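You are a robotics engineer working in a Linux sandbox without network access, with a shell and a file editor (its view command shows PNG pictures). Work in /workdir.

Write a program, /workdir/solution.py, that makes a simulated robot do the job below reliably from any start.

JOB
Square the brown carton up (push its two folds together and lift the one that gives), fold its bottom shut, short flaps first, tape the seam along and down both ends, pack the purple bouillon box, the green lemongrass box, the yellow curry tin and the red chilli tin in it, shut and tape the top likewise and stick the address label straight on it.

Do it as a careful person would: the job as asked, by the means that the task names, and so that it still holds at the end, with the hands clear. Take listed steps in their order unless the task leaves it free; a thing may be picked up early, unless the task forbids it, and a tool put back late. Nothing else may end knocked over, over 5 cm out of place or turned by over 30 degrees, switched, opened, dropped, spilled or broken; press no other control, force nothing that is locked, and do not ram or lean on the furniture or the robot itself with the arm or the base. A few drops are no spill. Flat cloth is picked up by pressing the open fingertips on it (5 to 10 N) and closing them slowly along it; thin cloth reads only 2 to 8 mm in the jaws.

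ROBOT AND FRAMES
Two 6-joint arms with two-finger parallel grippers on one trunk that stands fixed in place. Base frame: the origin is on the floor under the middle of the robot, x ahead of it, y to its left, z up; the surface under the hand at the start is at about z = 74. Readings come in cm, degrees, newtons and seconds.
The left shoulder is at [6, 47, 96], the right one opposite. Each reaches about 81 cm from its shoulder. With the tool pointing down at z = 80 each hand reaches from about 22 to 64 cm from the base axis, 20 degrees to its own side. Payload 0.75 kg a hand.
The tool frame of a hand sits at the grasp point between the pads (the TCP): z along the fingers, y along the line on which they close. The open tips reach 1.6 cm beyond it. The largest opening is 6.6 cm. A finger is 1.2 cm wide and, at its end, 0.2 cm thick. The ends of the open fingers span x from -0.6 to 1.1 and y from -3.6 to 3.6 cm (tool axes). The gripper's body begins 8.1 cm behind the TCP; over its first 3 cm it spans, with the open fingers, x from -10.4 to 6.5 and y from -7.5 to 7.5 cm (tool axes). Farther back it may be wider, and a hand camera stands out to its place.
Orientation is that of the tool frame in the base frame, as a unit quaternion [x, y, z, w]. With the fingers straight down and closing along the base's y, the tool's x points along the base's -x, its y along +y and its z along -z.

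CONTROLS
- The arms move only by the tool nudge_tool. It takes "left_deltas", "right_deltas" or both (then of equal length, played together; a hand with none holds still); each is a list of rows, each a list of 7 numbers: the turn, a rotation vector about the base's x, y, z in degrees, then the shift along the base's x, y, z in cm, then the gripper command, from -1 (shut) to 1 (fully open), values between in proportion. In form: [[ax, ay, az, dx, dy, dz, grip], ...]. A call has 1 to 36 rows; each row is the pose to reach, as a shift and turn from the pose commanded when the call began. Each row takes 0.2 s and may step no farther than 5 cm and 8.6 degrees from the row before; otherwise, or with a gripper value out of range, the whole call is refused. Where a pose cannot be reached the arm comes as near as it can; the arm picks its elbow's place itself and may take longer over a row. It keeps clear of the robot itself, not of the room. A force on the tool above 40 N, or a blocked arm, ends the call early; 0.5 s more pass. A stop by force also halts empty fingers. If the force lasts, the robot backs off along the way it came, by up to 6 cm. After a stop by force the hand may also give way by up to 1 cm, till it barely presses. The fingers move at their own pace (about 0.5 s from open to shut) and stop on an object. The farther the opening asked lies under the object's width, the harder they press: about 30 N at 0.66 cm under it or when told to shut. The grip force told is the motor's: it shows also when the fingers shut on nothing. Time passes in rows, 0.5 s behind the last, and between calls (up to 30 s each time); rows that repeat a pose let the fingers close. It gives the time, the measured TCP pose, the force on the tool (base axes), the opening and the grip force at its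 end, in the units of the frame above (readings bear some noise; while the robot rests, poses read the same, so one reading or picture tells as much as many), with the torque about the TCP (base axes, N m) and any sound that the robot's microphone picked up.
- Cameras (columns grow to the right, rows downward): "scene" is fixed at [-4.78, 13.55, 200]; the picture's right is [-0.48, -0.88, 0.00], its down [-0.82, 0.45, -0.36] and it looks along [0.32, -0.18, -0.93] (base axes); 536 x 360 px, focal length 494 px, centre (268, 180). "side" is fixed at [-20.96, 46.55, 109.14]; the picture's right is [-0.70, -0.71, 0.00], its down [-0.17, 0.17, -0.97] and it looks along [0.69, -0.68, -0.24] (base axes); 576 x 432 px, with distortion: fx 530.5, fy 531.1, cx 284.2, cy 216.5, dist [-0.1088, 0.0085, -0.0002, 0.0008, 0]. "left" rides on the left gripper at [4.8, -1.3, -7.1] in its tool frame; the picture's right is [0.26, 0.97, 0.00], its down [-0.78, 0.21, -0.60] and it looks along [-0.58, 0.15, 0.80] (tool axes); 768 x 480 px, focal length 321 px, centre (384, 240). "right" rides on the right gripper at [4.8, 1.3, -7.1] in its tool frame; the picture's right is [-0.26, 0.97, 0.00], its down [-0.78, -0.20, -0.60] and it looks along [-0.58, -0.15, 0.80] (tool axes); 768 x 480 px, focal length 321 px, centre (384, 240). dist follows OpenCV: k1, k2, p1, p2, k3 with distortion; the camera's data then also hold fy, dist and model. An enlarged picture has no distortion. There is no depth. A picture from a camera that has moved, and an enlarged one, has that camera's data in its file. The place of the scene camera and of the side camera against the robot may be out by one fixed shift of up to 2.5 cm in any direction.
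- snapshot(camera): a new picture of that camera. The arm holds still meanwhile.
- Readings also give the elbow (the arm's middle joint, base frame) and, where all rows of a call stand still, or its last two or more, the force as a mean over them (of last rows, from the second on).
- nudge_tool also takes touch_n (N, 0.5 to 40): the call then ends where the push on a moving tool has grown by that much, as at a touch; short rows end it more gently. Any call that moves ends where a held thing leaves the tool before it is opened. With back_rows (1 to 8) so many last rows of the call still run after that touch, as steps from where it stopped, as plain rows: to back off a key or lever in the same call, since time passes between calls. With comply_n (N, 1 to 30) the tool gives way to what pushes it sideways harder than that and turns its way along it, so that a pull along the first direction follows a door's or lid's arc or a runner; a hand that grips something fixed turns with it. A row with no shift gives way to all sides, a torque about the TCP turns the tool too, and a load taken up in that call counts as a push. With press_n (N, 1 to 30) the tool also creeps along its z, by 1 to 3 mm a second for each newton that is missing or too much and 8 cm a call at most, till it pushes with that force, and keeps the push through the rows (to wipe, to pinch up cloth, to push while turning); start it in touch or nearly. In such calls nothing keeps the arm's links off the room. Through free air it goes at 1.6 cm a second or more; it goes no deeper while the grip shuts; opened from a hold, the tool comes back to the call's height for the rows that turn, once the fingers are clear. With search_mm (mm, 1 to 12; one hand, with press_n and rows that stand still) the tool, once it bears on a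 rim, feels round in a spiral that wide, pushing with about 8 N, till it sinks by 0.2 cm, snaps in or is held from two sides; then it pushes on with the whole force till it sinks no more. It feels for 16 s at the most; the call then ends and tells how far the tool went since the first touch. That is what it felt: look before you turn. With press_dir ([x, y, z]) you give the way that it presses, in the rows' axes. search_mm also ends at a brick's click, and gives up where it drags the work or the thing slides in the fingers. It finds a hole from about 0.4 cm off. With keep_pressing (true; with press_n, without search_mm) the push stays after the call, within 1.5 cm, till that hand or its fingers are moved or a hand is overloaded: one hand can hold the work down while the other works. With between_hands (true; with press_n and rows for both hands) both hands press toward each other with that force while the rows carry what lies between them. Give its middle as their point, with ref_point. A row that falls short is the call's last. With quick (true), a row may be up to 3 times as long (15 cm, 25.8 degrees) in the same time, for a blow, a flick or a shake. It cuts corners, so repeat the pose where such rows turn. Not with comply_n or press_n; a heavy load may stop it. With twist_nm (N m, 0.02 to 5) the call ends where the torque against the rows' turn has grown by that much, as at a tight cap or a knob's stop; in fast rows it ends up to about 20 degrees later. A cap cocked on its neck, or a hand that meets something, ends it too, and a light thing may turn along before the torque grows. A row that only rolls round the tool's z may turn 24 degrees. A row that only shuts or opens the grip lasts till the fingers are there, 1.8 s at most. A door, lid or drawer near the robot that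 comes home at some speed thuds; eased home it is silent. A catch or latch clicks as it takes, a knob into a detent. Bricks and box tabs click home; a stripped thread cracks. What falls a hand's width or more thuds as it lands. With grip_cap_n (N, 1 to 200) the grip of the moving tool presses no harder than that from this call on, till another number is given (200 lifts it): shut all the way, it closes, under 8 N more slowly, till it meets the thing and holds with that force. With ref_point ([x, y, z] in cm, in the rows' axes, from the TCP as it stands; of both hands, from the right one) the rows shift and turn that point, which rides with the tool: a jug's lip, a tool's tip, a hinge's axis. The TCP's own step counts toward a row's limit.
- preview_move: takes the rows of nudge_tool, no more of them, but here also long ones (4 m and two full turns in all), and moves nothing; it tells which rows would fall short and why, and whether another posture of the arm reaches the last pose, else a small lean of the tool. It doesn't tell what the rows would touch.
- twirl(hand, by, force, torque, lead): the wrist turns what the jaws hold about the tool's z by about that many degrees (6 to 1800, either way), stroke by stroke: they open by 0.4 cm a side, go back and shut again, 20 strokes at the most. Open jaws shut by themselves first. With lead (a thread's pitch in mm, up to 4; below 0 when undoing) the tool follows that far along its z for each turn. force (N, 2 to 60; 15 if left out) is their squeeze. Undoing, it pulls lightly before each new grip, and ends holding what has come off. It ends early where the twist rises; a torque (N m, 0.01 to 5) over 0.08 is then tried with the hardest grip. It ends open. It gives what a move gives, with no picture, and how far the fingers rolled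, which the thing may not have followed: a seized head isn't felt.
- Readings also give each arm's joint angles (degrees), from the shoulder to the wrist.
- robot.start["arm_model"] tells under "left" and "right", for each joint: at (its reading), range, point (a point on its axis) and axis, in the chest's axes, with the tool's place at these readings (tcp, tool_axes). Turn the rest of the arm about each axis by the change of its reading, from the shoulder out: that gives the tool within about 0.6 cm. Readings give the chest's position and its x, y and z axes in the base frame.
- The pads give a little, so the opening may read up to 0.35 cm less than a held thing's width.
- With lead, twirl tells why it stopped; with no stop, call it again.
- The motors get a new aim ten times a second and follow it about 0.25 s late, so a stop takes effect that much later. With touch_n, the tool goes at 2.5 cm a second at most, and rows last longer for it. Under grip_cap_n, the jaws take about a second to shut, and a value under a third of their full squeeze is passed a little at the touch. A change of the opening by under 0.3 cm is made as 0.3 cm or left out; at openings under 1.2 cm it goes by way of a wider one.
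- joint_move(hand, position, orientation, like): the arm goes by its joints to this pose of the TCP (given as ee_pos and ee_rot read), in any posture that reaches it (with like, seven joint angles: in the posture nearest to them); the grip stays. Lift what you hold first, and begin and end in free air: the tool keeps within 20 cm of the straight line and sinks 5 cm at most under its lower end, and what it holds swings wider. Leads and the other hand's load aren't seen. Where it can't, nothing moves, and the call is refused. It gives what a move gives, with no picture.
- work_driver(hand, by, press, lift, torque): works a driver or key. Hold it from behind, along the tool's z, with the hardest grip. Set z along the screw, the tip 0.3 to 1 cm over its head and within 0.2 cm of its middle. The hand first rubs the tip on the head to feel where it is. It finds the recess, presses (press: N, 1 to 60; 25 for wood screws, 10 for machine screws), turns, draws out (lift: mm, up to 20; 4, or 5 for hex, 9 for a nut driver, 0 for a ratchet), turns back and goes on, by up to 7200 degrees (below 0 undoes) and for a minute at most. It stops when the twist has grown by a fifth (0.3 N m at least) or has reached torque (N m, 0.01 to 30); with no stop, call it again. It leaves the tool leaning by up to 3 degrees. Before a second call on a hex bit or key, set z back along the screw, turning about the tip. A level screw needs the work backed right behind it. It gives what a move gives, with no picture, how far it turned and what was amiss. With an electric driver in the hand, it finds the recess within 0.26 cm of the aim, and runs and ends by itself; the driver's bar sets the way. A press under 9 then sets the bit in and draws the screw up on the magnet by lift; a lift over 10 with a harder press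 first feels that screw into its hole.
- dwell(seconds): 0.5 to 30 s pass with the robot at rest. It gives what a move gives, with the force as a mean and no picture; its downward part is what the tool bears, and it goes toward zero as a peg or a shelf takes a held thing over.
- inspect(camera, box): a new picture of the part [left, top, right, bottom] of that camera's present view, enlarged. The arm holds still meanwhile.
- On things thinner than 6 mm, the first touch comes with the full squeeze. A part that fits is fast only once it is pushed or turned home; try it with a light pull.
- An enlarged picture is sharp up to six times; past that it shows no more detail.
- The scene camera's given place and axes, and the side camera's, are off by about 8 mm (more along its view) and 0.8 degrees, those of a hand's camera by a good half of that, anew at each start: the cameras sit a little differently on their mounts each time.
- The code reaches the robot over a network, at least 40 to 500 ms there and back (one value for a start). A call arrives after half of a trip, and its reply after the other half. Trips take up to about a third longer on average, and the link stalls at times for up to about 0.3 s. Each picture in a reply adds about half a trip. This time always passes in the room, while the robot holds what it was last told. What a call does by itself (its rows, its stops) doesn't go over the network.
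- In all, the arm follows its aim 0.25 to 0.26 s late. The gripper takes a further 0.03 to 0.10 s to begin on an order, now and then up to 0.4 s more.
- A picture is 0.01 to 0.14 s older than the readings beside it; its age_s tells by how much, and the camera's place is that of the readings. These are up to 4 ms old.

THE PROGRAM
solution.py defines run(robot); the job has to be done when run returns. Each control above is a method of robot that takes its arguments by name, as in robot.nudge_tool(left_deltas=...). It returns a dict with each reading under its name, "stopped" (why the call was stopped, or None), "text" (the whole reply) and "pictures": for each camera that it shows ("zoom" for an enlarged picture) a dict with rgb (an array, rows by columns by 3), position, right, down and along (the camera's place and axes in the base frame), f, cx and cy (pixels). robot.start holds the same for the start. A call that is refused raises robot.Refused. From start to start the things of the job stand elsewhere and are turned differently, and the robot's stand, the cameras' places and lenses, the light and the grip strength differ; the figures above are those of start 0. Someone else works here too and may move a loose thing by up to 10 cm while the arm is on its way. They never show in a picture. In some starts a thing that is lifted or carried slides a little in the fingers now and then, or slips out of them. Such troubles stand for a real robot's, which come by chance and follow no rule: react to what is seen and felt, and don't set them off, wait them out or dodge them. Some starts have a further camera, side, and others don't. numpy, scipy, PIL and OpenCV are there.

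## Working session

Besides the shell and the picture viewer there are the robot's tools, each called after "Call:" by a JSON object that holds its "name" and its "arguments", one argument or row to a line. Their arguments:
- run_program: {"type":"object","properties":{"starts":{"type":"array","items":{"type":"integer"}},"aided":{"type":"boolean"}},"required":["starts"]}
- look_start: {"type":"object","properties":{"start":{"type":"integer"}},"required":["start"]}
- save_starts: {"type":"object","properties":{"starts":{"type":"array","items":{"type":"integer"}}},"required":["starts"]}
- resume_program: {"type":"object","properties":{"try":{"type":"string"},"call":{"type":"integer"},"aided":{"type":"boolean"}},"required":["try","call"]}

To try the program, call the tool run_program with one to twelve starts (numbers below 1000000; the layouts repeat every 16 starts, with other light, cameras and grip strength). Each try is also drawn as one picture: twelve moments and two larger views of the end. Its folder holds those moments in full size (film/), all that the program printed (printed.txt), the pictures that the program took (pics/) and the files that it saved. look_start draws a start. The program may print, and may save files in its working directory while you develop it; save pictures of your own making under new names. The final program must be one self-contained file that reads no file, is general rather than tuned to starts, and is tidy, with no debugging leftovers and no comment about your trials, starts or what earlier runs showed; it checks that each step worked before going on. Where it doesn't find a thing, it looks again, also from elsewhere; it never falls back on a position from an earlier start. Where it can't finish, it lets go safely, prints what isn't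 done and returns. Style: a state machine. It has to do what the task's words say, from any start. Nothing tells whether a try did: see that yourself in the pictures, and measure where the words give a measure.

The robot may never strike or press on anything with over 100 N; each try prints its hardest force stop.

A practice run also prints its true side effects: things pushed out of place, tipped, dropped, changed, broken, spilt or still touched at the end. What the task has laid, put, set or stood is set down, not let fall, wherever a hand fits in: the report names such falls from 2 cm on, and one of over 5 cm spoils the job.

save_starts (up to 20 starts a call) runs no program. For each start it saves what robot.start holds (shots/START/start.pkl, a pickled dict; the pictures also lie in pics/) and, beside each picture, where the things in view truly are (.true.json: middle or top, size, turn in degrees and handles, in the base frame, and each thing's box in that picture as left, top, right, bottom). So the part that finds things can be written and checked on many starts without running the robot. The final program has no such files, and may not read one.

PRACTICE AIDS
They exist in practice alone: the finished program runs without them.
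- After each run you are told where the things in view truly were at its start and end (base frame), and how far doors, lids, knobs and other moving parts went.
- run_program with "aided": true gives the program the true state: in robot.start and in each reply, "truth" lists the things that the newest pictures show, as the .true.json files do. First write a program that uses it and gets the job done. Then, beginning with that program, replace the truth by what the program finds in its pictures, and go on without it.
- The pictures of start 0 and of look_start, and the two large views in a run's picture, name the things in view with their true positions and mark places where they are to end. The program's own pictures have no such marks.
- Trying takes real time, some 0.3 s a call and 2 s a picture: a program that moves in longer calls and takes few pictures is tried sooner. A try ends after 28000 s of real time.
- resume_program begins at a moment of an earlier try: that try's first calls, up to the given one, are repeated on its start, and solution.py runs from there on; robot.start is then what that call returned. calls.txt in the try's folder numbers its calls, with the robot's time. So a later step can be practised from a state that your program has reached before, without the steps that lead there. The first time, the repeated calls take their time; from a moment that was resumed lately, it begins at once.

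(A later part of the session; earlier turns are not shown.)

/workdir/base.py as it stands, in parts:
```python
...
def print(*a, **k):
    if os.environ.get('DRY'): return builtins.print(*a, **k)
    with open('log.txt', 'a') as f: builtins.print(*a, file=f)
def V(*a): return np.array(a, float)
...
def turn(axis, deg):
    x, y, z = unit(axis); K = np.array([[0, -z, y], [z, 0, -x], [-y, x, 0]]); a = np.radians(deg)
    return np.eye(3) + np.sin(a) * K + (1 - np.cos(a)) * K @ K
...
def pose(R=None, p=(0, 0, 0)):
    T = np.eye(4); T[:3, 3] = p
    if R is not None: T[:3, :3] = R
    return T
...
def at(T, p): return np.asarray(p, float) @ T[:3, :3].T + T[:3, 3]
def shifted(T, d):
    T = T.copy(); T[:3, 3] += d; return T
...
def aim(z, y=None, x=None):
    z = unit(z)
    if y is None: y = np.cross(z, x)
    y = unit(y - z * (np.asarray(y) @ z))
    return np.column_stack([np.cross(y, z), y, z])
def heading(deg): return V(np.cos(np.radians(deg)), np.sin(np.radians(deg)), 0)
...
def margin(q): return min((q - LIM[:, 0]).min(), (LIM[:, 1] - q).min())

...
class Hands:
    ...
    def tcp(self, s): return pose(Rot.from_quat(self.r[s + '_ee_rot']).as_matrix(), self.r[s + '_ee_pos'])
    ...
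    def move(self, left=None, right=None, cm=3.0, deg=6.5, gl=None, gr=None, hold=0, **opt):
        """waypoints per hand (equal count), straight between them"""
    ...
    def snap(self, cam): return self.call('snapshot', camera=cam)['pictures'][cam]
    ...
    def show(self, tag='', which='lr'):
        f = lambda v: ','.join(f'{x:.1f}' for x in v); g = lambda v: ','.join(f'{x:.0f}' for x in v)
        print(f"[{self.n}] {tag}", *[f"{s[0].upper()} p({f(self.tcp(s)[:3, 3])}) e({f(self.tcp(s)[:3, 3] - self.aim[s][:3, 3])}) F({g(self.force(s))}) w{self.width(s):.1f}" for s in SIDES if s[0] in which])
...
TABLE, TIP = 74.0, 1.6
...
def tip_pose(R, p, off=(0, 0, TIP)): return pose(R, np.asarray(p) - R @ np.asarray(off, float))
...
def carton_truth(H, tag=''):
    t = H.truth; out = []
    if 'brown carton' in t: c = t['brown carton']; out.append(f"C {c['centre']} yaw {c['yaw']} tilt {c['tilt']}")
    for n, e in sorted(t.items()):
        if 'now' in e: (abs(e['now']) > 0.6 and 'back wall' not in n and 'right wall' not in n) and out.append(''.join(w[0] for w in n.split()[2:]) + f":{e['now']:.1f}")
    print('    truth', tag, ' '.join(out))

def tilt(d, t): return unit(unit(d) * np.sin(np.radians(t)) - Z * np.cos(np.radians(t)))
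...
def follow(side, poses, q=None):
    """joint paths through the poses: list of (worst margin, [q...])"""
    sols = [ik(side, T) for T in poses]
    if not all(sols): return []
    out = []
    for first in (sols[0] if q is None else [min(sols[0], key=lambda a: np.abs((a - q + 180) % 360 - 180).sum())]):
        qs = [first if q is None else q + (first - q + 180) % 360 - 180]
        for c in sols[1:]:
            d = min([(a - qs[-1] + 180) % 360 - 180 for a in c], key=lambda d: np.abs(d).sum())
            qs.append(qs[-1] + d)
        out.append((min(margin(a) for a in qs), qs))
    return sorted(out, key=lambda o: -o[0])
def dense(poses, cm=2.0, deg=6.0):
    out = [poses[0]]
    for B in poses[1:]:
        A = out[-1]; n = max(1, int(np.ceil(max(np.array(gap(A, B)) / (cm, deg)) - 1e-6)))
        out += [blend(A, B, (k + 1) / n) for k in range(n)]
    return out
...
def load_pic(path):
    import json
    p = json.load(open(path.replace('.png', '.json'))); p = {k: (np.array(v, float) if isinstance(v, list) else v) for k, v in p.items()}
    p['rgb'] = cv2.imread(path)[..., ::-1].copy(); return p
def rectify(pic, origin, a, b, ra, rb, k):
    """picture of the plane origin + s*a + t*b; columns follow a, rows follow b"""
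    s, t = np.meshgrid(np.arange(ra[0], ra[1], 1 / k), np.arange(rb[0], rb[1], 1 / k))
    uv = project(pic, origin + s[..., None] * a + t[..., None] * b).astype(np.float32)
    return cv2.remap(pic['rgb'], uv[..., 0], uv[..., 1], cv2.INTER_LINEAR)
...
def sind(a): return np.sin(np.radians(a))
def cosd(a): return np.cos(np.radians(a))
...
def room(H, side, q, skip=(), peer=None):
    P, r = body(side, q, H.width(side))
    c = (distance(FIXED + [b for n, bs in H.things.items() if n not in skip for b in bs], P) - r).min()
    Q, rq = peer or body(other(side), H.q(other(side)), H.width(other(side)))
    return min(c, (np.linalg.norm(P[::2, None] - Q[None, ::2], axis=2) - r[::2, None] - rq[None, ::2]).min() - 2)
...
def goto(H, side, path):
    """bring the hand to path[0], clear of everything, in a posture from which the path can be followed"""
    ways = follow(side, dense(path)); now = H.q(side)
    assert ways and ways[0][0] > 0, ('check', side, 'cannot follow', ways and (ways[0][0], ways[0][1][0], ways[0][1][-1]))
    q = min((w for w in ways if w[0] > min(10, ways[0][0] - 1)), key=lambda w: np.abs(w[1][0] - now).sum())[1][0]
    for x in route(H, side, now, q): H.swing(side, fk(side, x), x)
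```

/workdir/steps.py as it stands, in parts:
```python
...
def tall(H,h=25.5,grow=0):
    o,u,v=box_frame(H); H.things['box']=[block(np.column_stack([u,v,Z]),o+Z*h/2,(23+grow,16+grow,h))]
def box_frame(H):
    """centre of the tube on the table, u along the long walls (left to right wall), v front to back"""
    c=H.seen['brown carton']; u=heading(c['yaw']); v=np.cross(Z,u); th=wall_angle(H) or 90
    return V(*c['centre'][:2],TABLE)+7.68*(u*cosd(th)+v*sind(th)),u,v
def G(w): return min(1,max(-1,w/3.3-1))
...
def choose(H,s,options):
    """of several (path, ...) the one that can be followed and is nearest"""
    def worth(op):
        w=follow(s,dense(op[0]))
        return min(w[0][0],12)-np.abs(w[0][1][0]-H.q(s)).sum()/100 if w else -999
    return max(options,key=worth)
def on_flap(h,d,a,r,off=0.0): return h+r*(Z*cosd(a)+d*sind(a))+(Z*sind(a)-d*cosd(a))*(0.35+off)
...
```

View /workdir/tmp/m.png

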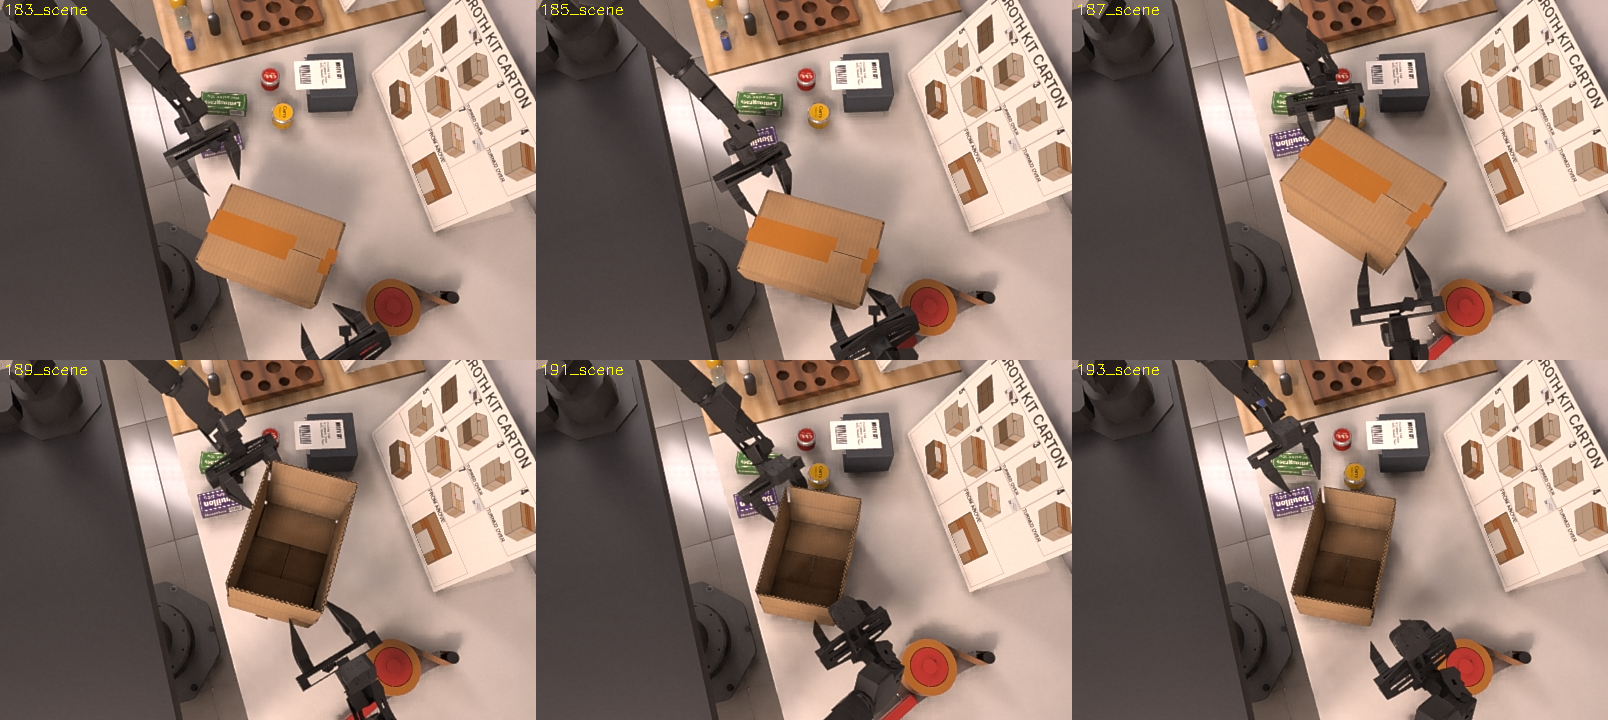

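```bash
cd /workdir
cat layout.py; python3 layout.py; ls tmp/*.png | head
```

```text
import json,glob,numpy as np,cv2
def things(s):
    out={}
    for f in glob.glob(f'shots/{s}/pics/*.true.json'):
        for t in json.load(open(f))['things']: out[t['name']]=t
    return out
if __name__=='__main__':
    W=400;k=3.0
    tiles=[]
    for s in range(16):
        T=things(s); im=np.full((210,W,3),255,np.uint8)
        P=lambda p:(int((45-p[1])*k),int((80-p[0])*k))
        def rect(c,sz,yaw,col):
            u=np.array([np.cos(np.radians(yaw)),np.sin(np.radians(yaw))]);v=np.array([-u[1],u[0]])
            cv2.polylines(im,[np.array([P(np.array(c[:2])+a*u*sz[0]/2+b*v*sz[1]/2) for a,b in((1,1),(1,-1),(-1,-1),(-1,1))])],True,col,1,cv2.LINE_AA)
        for x in (20,40,60): cv2.line(im,P((x,50)),P((x,-90)),(225,225,225))
        for y in (20,0,-20,-40,-60): cv2.line(im,P((0,y)),P((90,y)),(225,225,225))
        for n,t in T.items():
            if n=='brown carton':
                u=np.array([np.cos(np.radians(t['yaw'])),np.sin(np.radians(t['yaw']))]); rect(np.array(t['centre'][:2])+7.5*u,(37,25),t['yaw'],(30,90,150))
            elif 'size' in t and 'centre' in t:
                col={'pur':(150,0,150),'gre':(0,150,0),'yel':(0,190,220),'red':(0,0,220)}.get(n[:3],(60,60,60))
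                if 'tin' in n: cv2.circle(im,P(t['centre']),int(t['size'][0]/2*k),col,1,cv2.LINE_AA)
                else: rect(t['centre'],t['size'],t['yaw'],col)
        cv2.putText(im,str(s),(3,15),0,0.5,(0,0,0)); im[-1]=0; im[:,-1]=0
        tiles.append(im)
        print(s,[n for n in T if 'carton' not in n and 'tin' not in n and 'box' not in n], T.get('red tape gun',{}).get('centre'),T.get('red tape gun',{}).get('yaw'))
    cv2.imwrite('tmp/m.png',np.vstack([np.hstack(tiles[i:i+4]) for i in range(0,16,4)]))
0 ['address label', 'label feeder'] None None
1 ['address label', 'blue toothpick holder'] None None
2 ['address label'] None None
3 ['address label', 'black pepper shaker', 'label feeder', 'blue toothpick holder', 'white salt shaker'] None None
4 ['address label', 'black pepper shaker', 'blue toothpick holder'] None None
5 ['address label'] None None
6 ['address label'] None None
7 ['address label', 'label feeder', 'blue toothpick holder', 'black pepper shaker'] None None
8 ['address label'] None None
9 ['address label'] None None
10 ['address label'] None None
11 ['address label', 'blue toothpick holder', 'black pepper shaker', 'small sherry glass', 'white salt shaker'] None None
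12 ['address label'] None None
13 ['address label', 'blue toothpick holder', 'black pepper shaker'] None None
14 ['address label'] None None
15 ['address label', 'blue toothpick holder'] None None
tmp/layouts.png
tmp/m.png
tmp/m1.png
tmp/sc0.png
tmp/sc1.png
tmp/top.png
```

View /workdir/tmp/m.png

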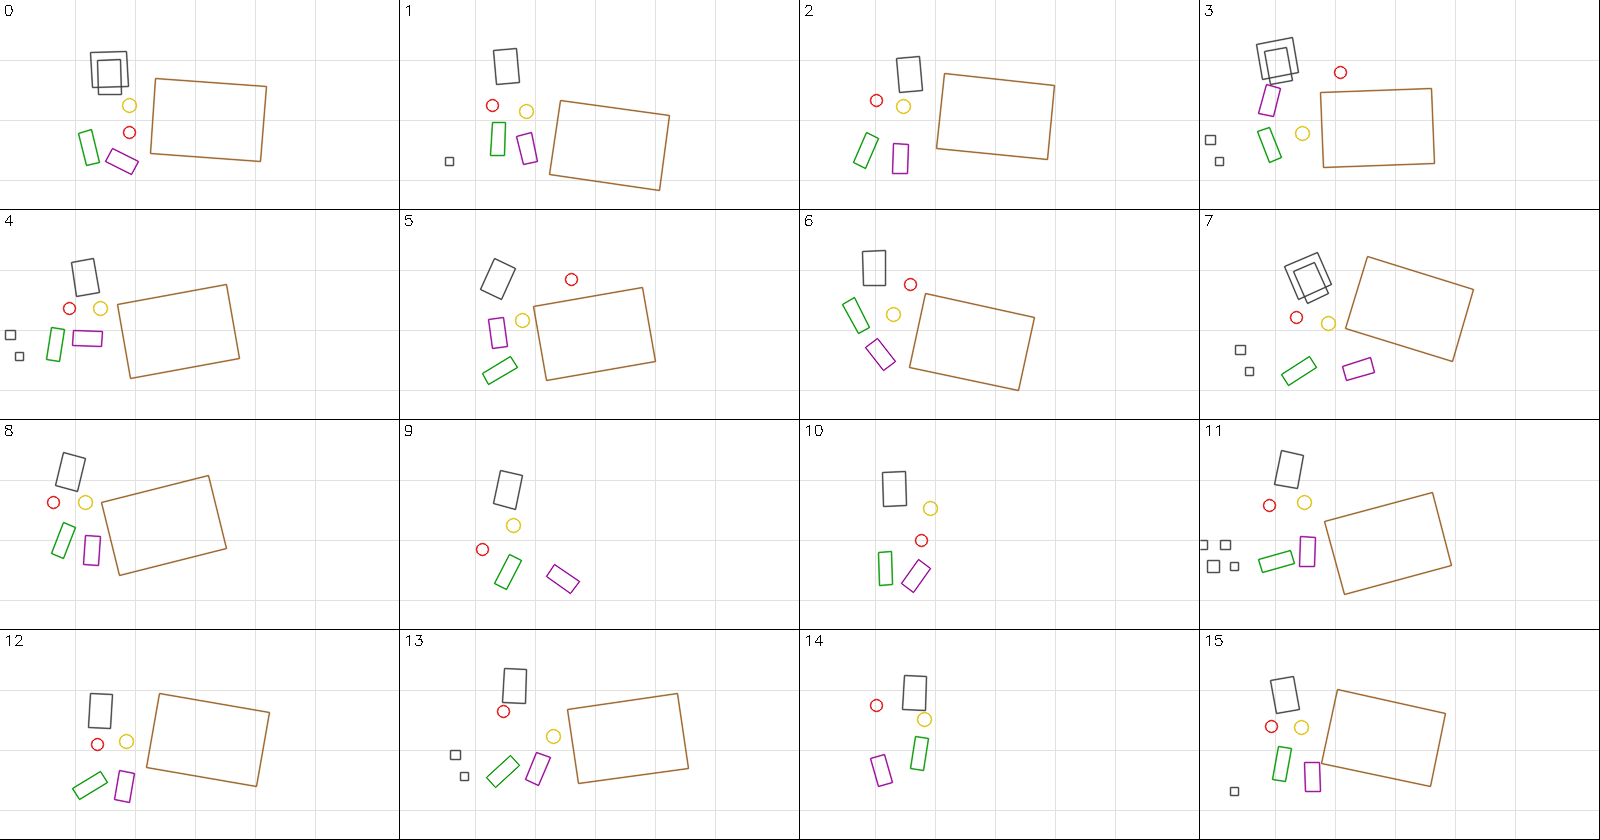

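```bash
cd /workdir && python3 - <<'E'
import cv2,numpy as np,sys
sys.path.insert(0,'.')
from base import *
o=[]
for s in range(16):
    p=load_pic(f'shots/{s}/pics/000_scene.png')
    im=rectify(p,V(0,0,74),-Y,-X,(-42,72),(-85,-15),4)
    im=np.ascontiguousarray(im[...,::-1]); cv2.putText(im,str(s),(3,15),0,0.6,(0,255,0),2)
    for x in (20,40,60,80):
        for y in (40,20,0,-20,-40,-60): cv2.circle(im,(int((42-y)*4),int((85-x)*4)),2,(0,255,0),-1)
    o.append(im)
cv2.imwrite('tmp/m1.png',np.vstack([np.hstack(o[i:i+4]) for i in range(0,16,4)]))
E
```

```text
(no output)
```

View /workdir/tmp/m1.png

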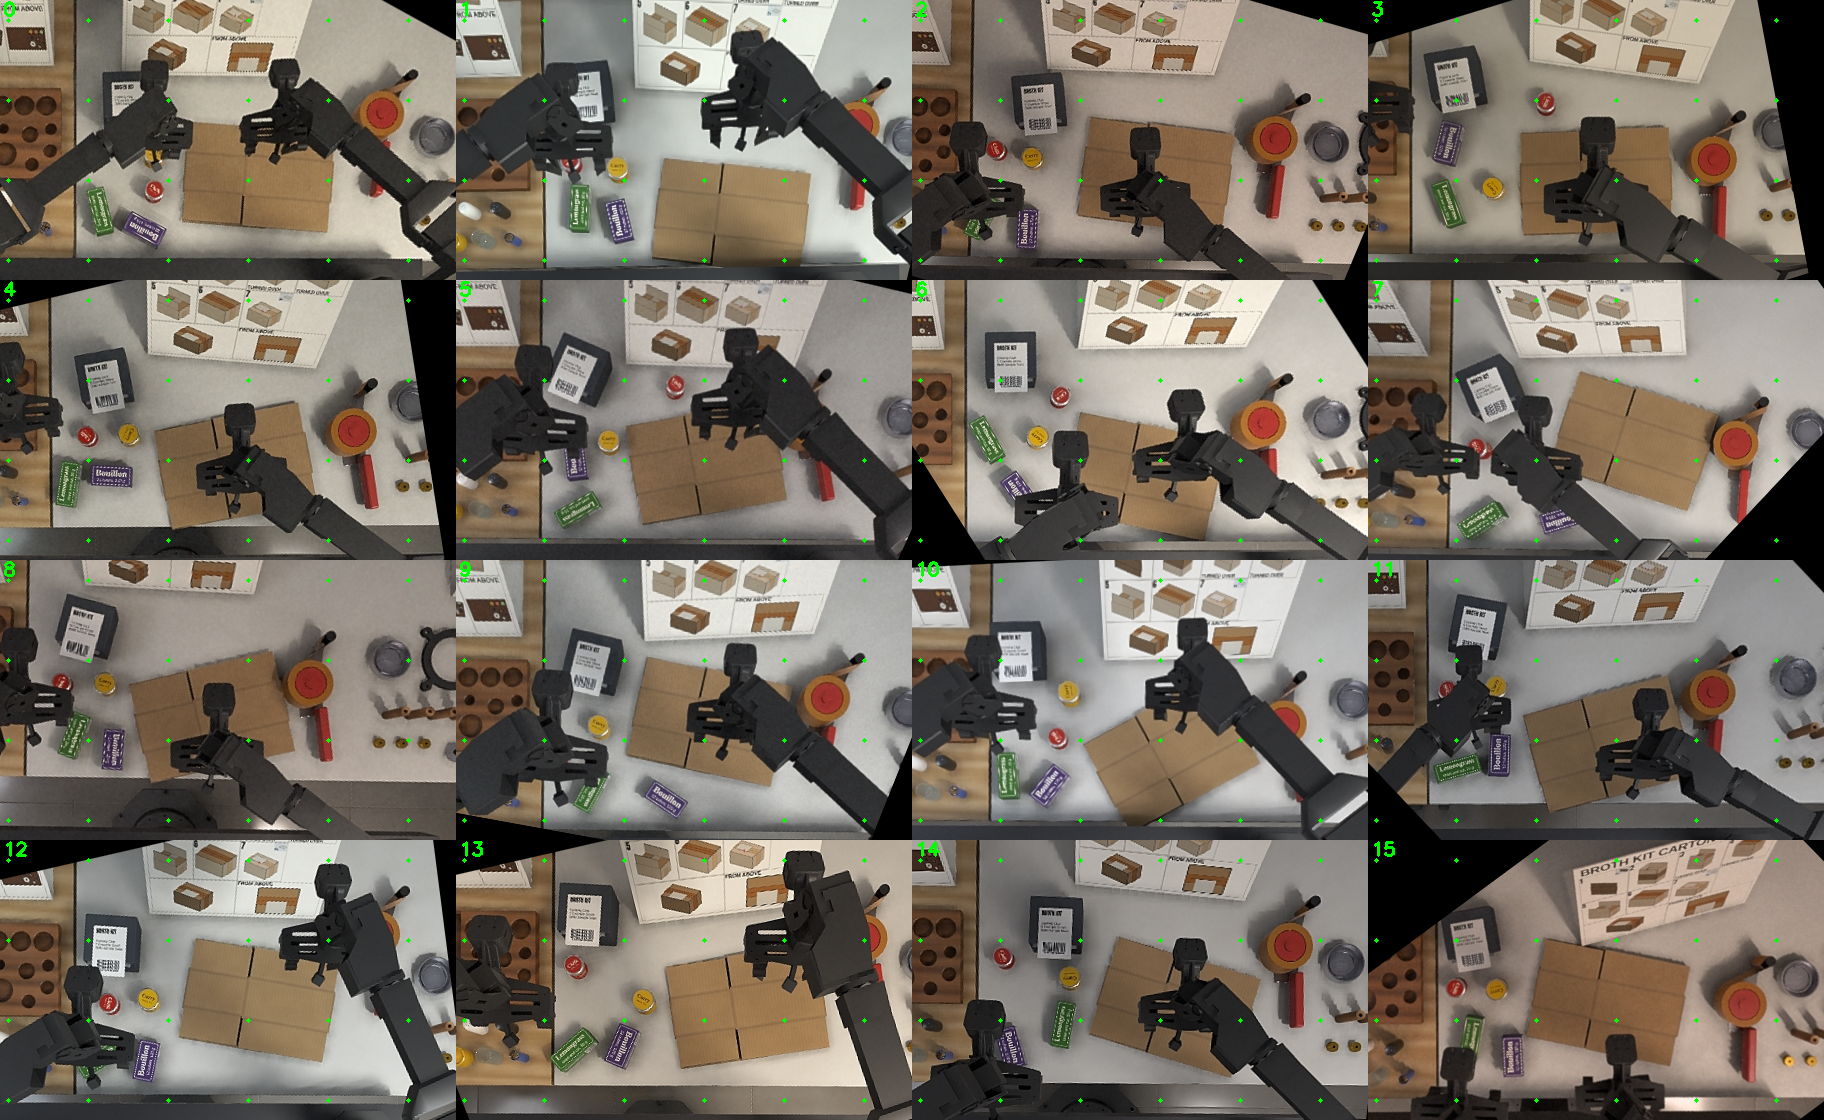

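```bash
cd /workdir
python3 - <<'E'
s=open('base.py').read()
s=s.replace("out.append((min(margin(a) for a in qs), qs))","out.append((min(min(margin(a), abs(a[4]) - 4) for a in qs), qs))")
open('base.py','w').write(s)
s=open('steps.py').read()
s=s.replace("""    c=H.seen['brown carton']; u=heading(c['yaw'])""","""    if 'frame' in H.memo:
        if H.dry: o,y=H.memo['frame']; return o,heading(y),heading(y+90)
        c=H.seen['brown carton']; y=c['yaw']+1.3; o=V(*c['centre'][:2],TABLE)-7.68*heading(c['yaw']+92.6); y0=H.memo['frame'][1]; y=y0+(y-y0+90)%180-90
        return o,heading(y),heading(y+90)
    c=H.seen['brown carton']; u=heading(c['yaw'])""")
s+='''
def slide_flare(H,spot,yaw,rim=10.8):
    H.memo['frame']=(V(43.8,-4.6,74),-120); tall(H,18.5); o,u,v=box_frame(H); y0=np.degrees(np.arctan2(u[1],u[0])); o2=V(*spot,TABLE)
    def R(o,y,a=0,r=5.0,x=1):
        u,v=heading(y),heading(y+90); return tip_pose(aim(-(Z*cosd(a)+v*sind(a)),x=u*x),on_flap(o-v*7.5+u*3+Z*rim,v,a,r,-0.17))
    path,x=choose(H,'right',[([R(o,y0,0,10,x),R(o,y0,0,5,x),R(o2,yaw,0,5,x),R(o2,yaw,-45,5,x)],x) for x in (1,-1)])
    goto(H,'right',path); H.move(right=path[1],cm=1.5,hold=1); H.move(gr=-1,hold=1,free=False); H.show('pinch'); H.snap('scene'); carton_truth(H)
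    H.move(right=[R(o+(o2-o)*k,y0+(yaw-y0)*k,0,5,x) for k in np.linspace(0,1,6)[1:]],cm=2,hold=1,free=False); H.memo['frame']=(o2,yaw); H.snap('scene'); carton_truth(H,'slid'); print(box_frame(H))
    tall(H,18.5); o,u,v=box_frame(H); hb=o+v*7.5-u*5+Z*rim; RL=aim(tilt(u,45),x=-u)
    L=lambda a,r=5.0: tip_pose(turn(u,a)@RL,on_flap(hb,-v,a,r,-0.17))
    goto(H,'left',[shifted(L(0),-RL[:,2]*6),L(0),L(-45)]); H.move(left=L(0),cm=1.5,hold=1); H.move(gl=-1,hold=1,free=False); H.show('pinch')
    H.move(left=[shifted(L(a),v*-a/45*2) for a in (-15,-30,-45)],right=[R(o2,yaw,a,5,x) for a in (-15,-30,-45)],deg=5,hold=5,free=False); H.show('flared'); H.snap('scene'); carton_truth(H)
    H.move(left=[L(-30),L(-18)],right=[R(o2,yaw,a,5,x) for a in (-30,-18)],hold=1,free=False); H.move(gl=0.2,gr=0.2,hold=1,free=False)
    H.move(left=L(-18,12),right=R(o2,yaw,-18,12,x)); H.snap('scene'); carton_truth(H,'rest')
GOODS={'purple bouillon box':(9.8,5.0,3.2),'green lemongrass box':(11,4.4,3.4),'yellow curry tin':(5.2,5.2,3.8),'red chilli tin':(4.6,4.6,3.6)}
def item(H,n):
    if n in H.memo and H.dry: return H.memo[n]
    g=H.seen[n]; return pose(turn(Z,g['yaw']),V(*g['centre'][:2],TABLE))
def hold_pose(n,t=0,off=0):
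    """tool in the frame of the thing's foot; camera toward -x, body tilted toward -x by t"""
    return tip_pose(aim(tilt(X,t),x=-X),V(off,0,GOODS[n][2]-2.0))
def take(H,s,n,T,path):
    up=shifted(T,Z*6); goto(H,s,[up,T,shifted(T,Z*12)]+path); H.move(**{s:T},cm=1.5,hold=1)
    H.move(**{'g'+s[0]:-1},hold=3,free=False,grip_cap_n=10); H.show('took '+n,s[0]); return H.tcp(s)[2,3]-T[2,3]
def stage(H,n,to):
    I=item(H,n); tall(H,18.5,3)
    path,K=choose(H,'left',[([shifted(I@F@hold_pose(n),Z*6),I@F@hold_pose(n),shifted(I@F@hold_pose(n),Z*8),shifted(to@F2@hold_pose(n),Z*8),to@F2@hold_pose(n)],hold_pose(n)) for F in [pose(turn(Z,a)) for a in (range(0,360,30) if 'tin' in n else (0,180))] for F2 in (pose(),)])
    take(H,'left',n,path[1],path[2:]); H.move(left=path[2:],cm=2.5,hold=1); H.move(gl=1,hold=1,free=False); H.move(left=[path[3],shifted(path[3],V(-2,14,6))]); H.snap('scene'); H.memo[n]=to; print(H.truth.get(n))
def pack(H,n,us,row,t,off,pick_yaw=None):
    tall(H,18.5,3); o,u,v=box_frame(H); I=item(H,n); K=hold_pose(n,t,off); rho=14.5*row; w=GOODS[n][1]
    B=pose(np.column_stack([u,v,Z]),o)
    def P(z,k=1):
        T=B@pose(turn(X,rho*k))@K; tip=at(T,(0,0,TIP)); want=o+u*(us+off)+v*3.1*row*k+Z*(0.7+GOODS[n][2]-2+w/2*sind(abs(rho*k))+z)
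        return shifted(T,want-tip)
    down=[P(19,0),P(8,0),P(4,1),P(0)]
    Fs=[pose(turn(Z,a)) for a in (range(0,360,15) if 'tin' in n else (0,180))]
    def opt(F): T=I@F@K; return [shifted(T,Z*6),T,shifted(T,Z*12),shifted(T,Z*19.5+(o-I[:3,3])*0.25)]+down
    ok=[opt(F) for F in Fs if (w_:=follow('right',dense(opt(F)))) and w_[0][0]>3 and room(H,'right',w_[0][1][3])>1]
    print('check',n,len(ok)); path,=choose(H,'right',[(p,) for p in ok])
    take(H,'right',n,path[1],path[2:]); H.move(right=path[2:5],cm=3,hold=1); H.snap('scene')
    H.move(right=down[1],cm=2,hold=1); H.show('in','r'); H.move(right=down[2:],cm=1.2,hold=1,free=False); H.show('down','r'); H.snap('right'); print(H.truth.get(n))
    H.move(gr=G(min(6.6,w+1.2)),hold=1,free=False,grip_cap_n=200); H.move(right=down[2::-1],cm=2,free=False); H.snap('right'); carton_truth(H)
    o,u,v=box_frame(H); c=H.truth.get(n); print(c and (np.array([u,v,Z])@(V(*c['centre'])-o),c['yaw'],c['tilt'])); H.move(gr=1)
'''
open('steps.py','w').write(s)
E
cat > solution.py <<'E'
import sys; sys.path.insert(0,'/workdir')
from steps import *
def run(robot):
    H=Hands(robot)
    slide_flare(H,(43,-14),-42)
    H.move(right=shifted(H.aim['right'],V(0,-10,6)))
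    n='purple bouillon box'; stage(H,n,pose(turn(Z,-5),V(34,4.5,74))); pack(H,n,-4.6,1,0,2.2)
E
python3 dry.py 8@292.9
```

```text
Traceback (most recent call last):
  File "/workdir/dry.py", line 53, in <module>
    a=sys.argv[1].split('@'); runpy.run_path(sys.argv[2] if len(sys.argv)>2 else 'solution.py')['run'](Mock(int(a[0]),*a[1:])); p('dry ok')
                              ~~~~~~~~~~~~~~~~~~~~~~~~~~~~~~~~~~~~~~~~~~~~~~~~~~~~~~~~~~~~~~~~~~~~~~~~^^^^^^^^^^^^^^^^^^^^^^^^
  File "solution.py", line 5, in run
    slide_flare(H,(43,-14),-42)
    ~~~~~~~~~~~^^^^^^^^^^^^^^^^
  File "/workdir/steps.py", line 202, in slide_flare
    goto(H,'right',path); H.move(right=path[1],cm=1.5,hold=1); H.move(gr=-1,hold=1,free=False); H.show('pinch'); H.snap('scene'); carton_truth(H)
    ~~~~^^^^^^^^^^^^^^^^
  File "/workdir/base.py", line 382, in goto
    assert ways and ways[0][0] > 0, ('check', side, 'cannot follow', ways and (ways[0][0], ways[0][1][0], ways[0][1][-1]))
           ^^^^^^^^^^^^^^^^^^^^^^^
AssertionError: ('check', 'right', 'cannot follow', (np.float64(-0.8090678706162464), array([ 55.81,  36.76,  53.32,   0.  ,  89.92, 175.81]), array([ 27.78,  -2.33, 141.61,  99.66,  14.35, -24.57])))
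```

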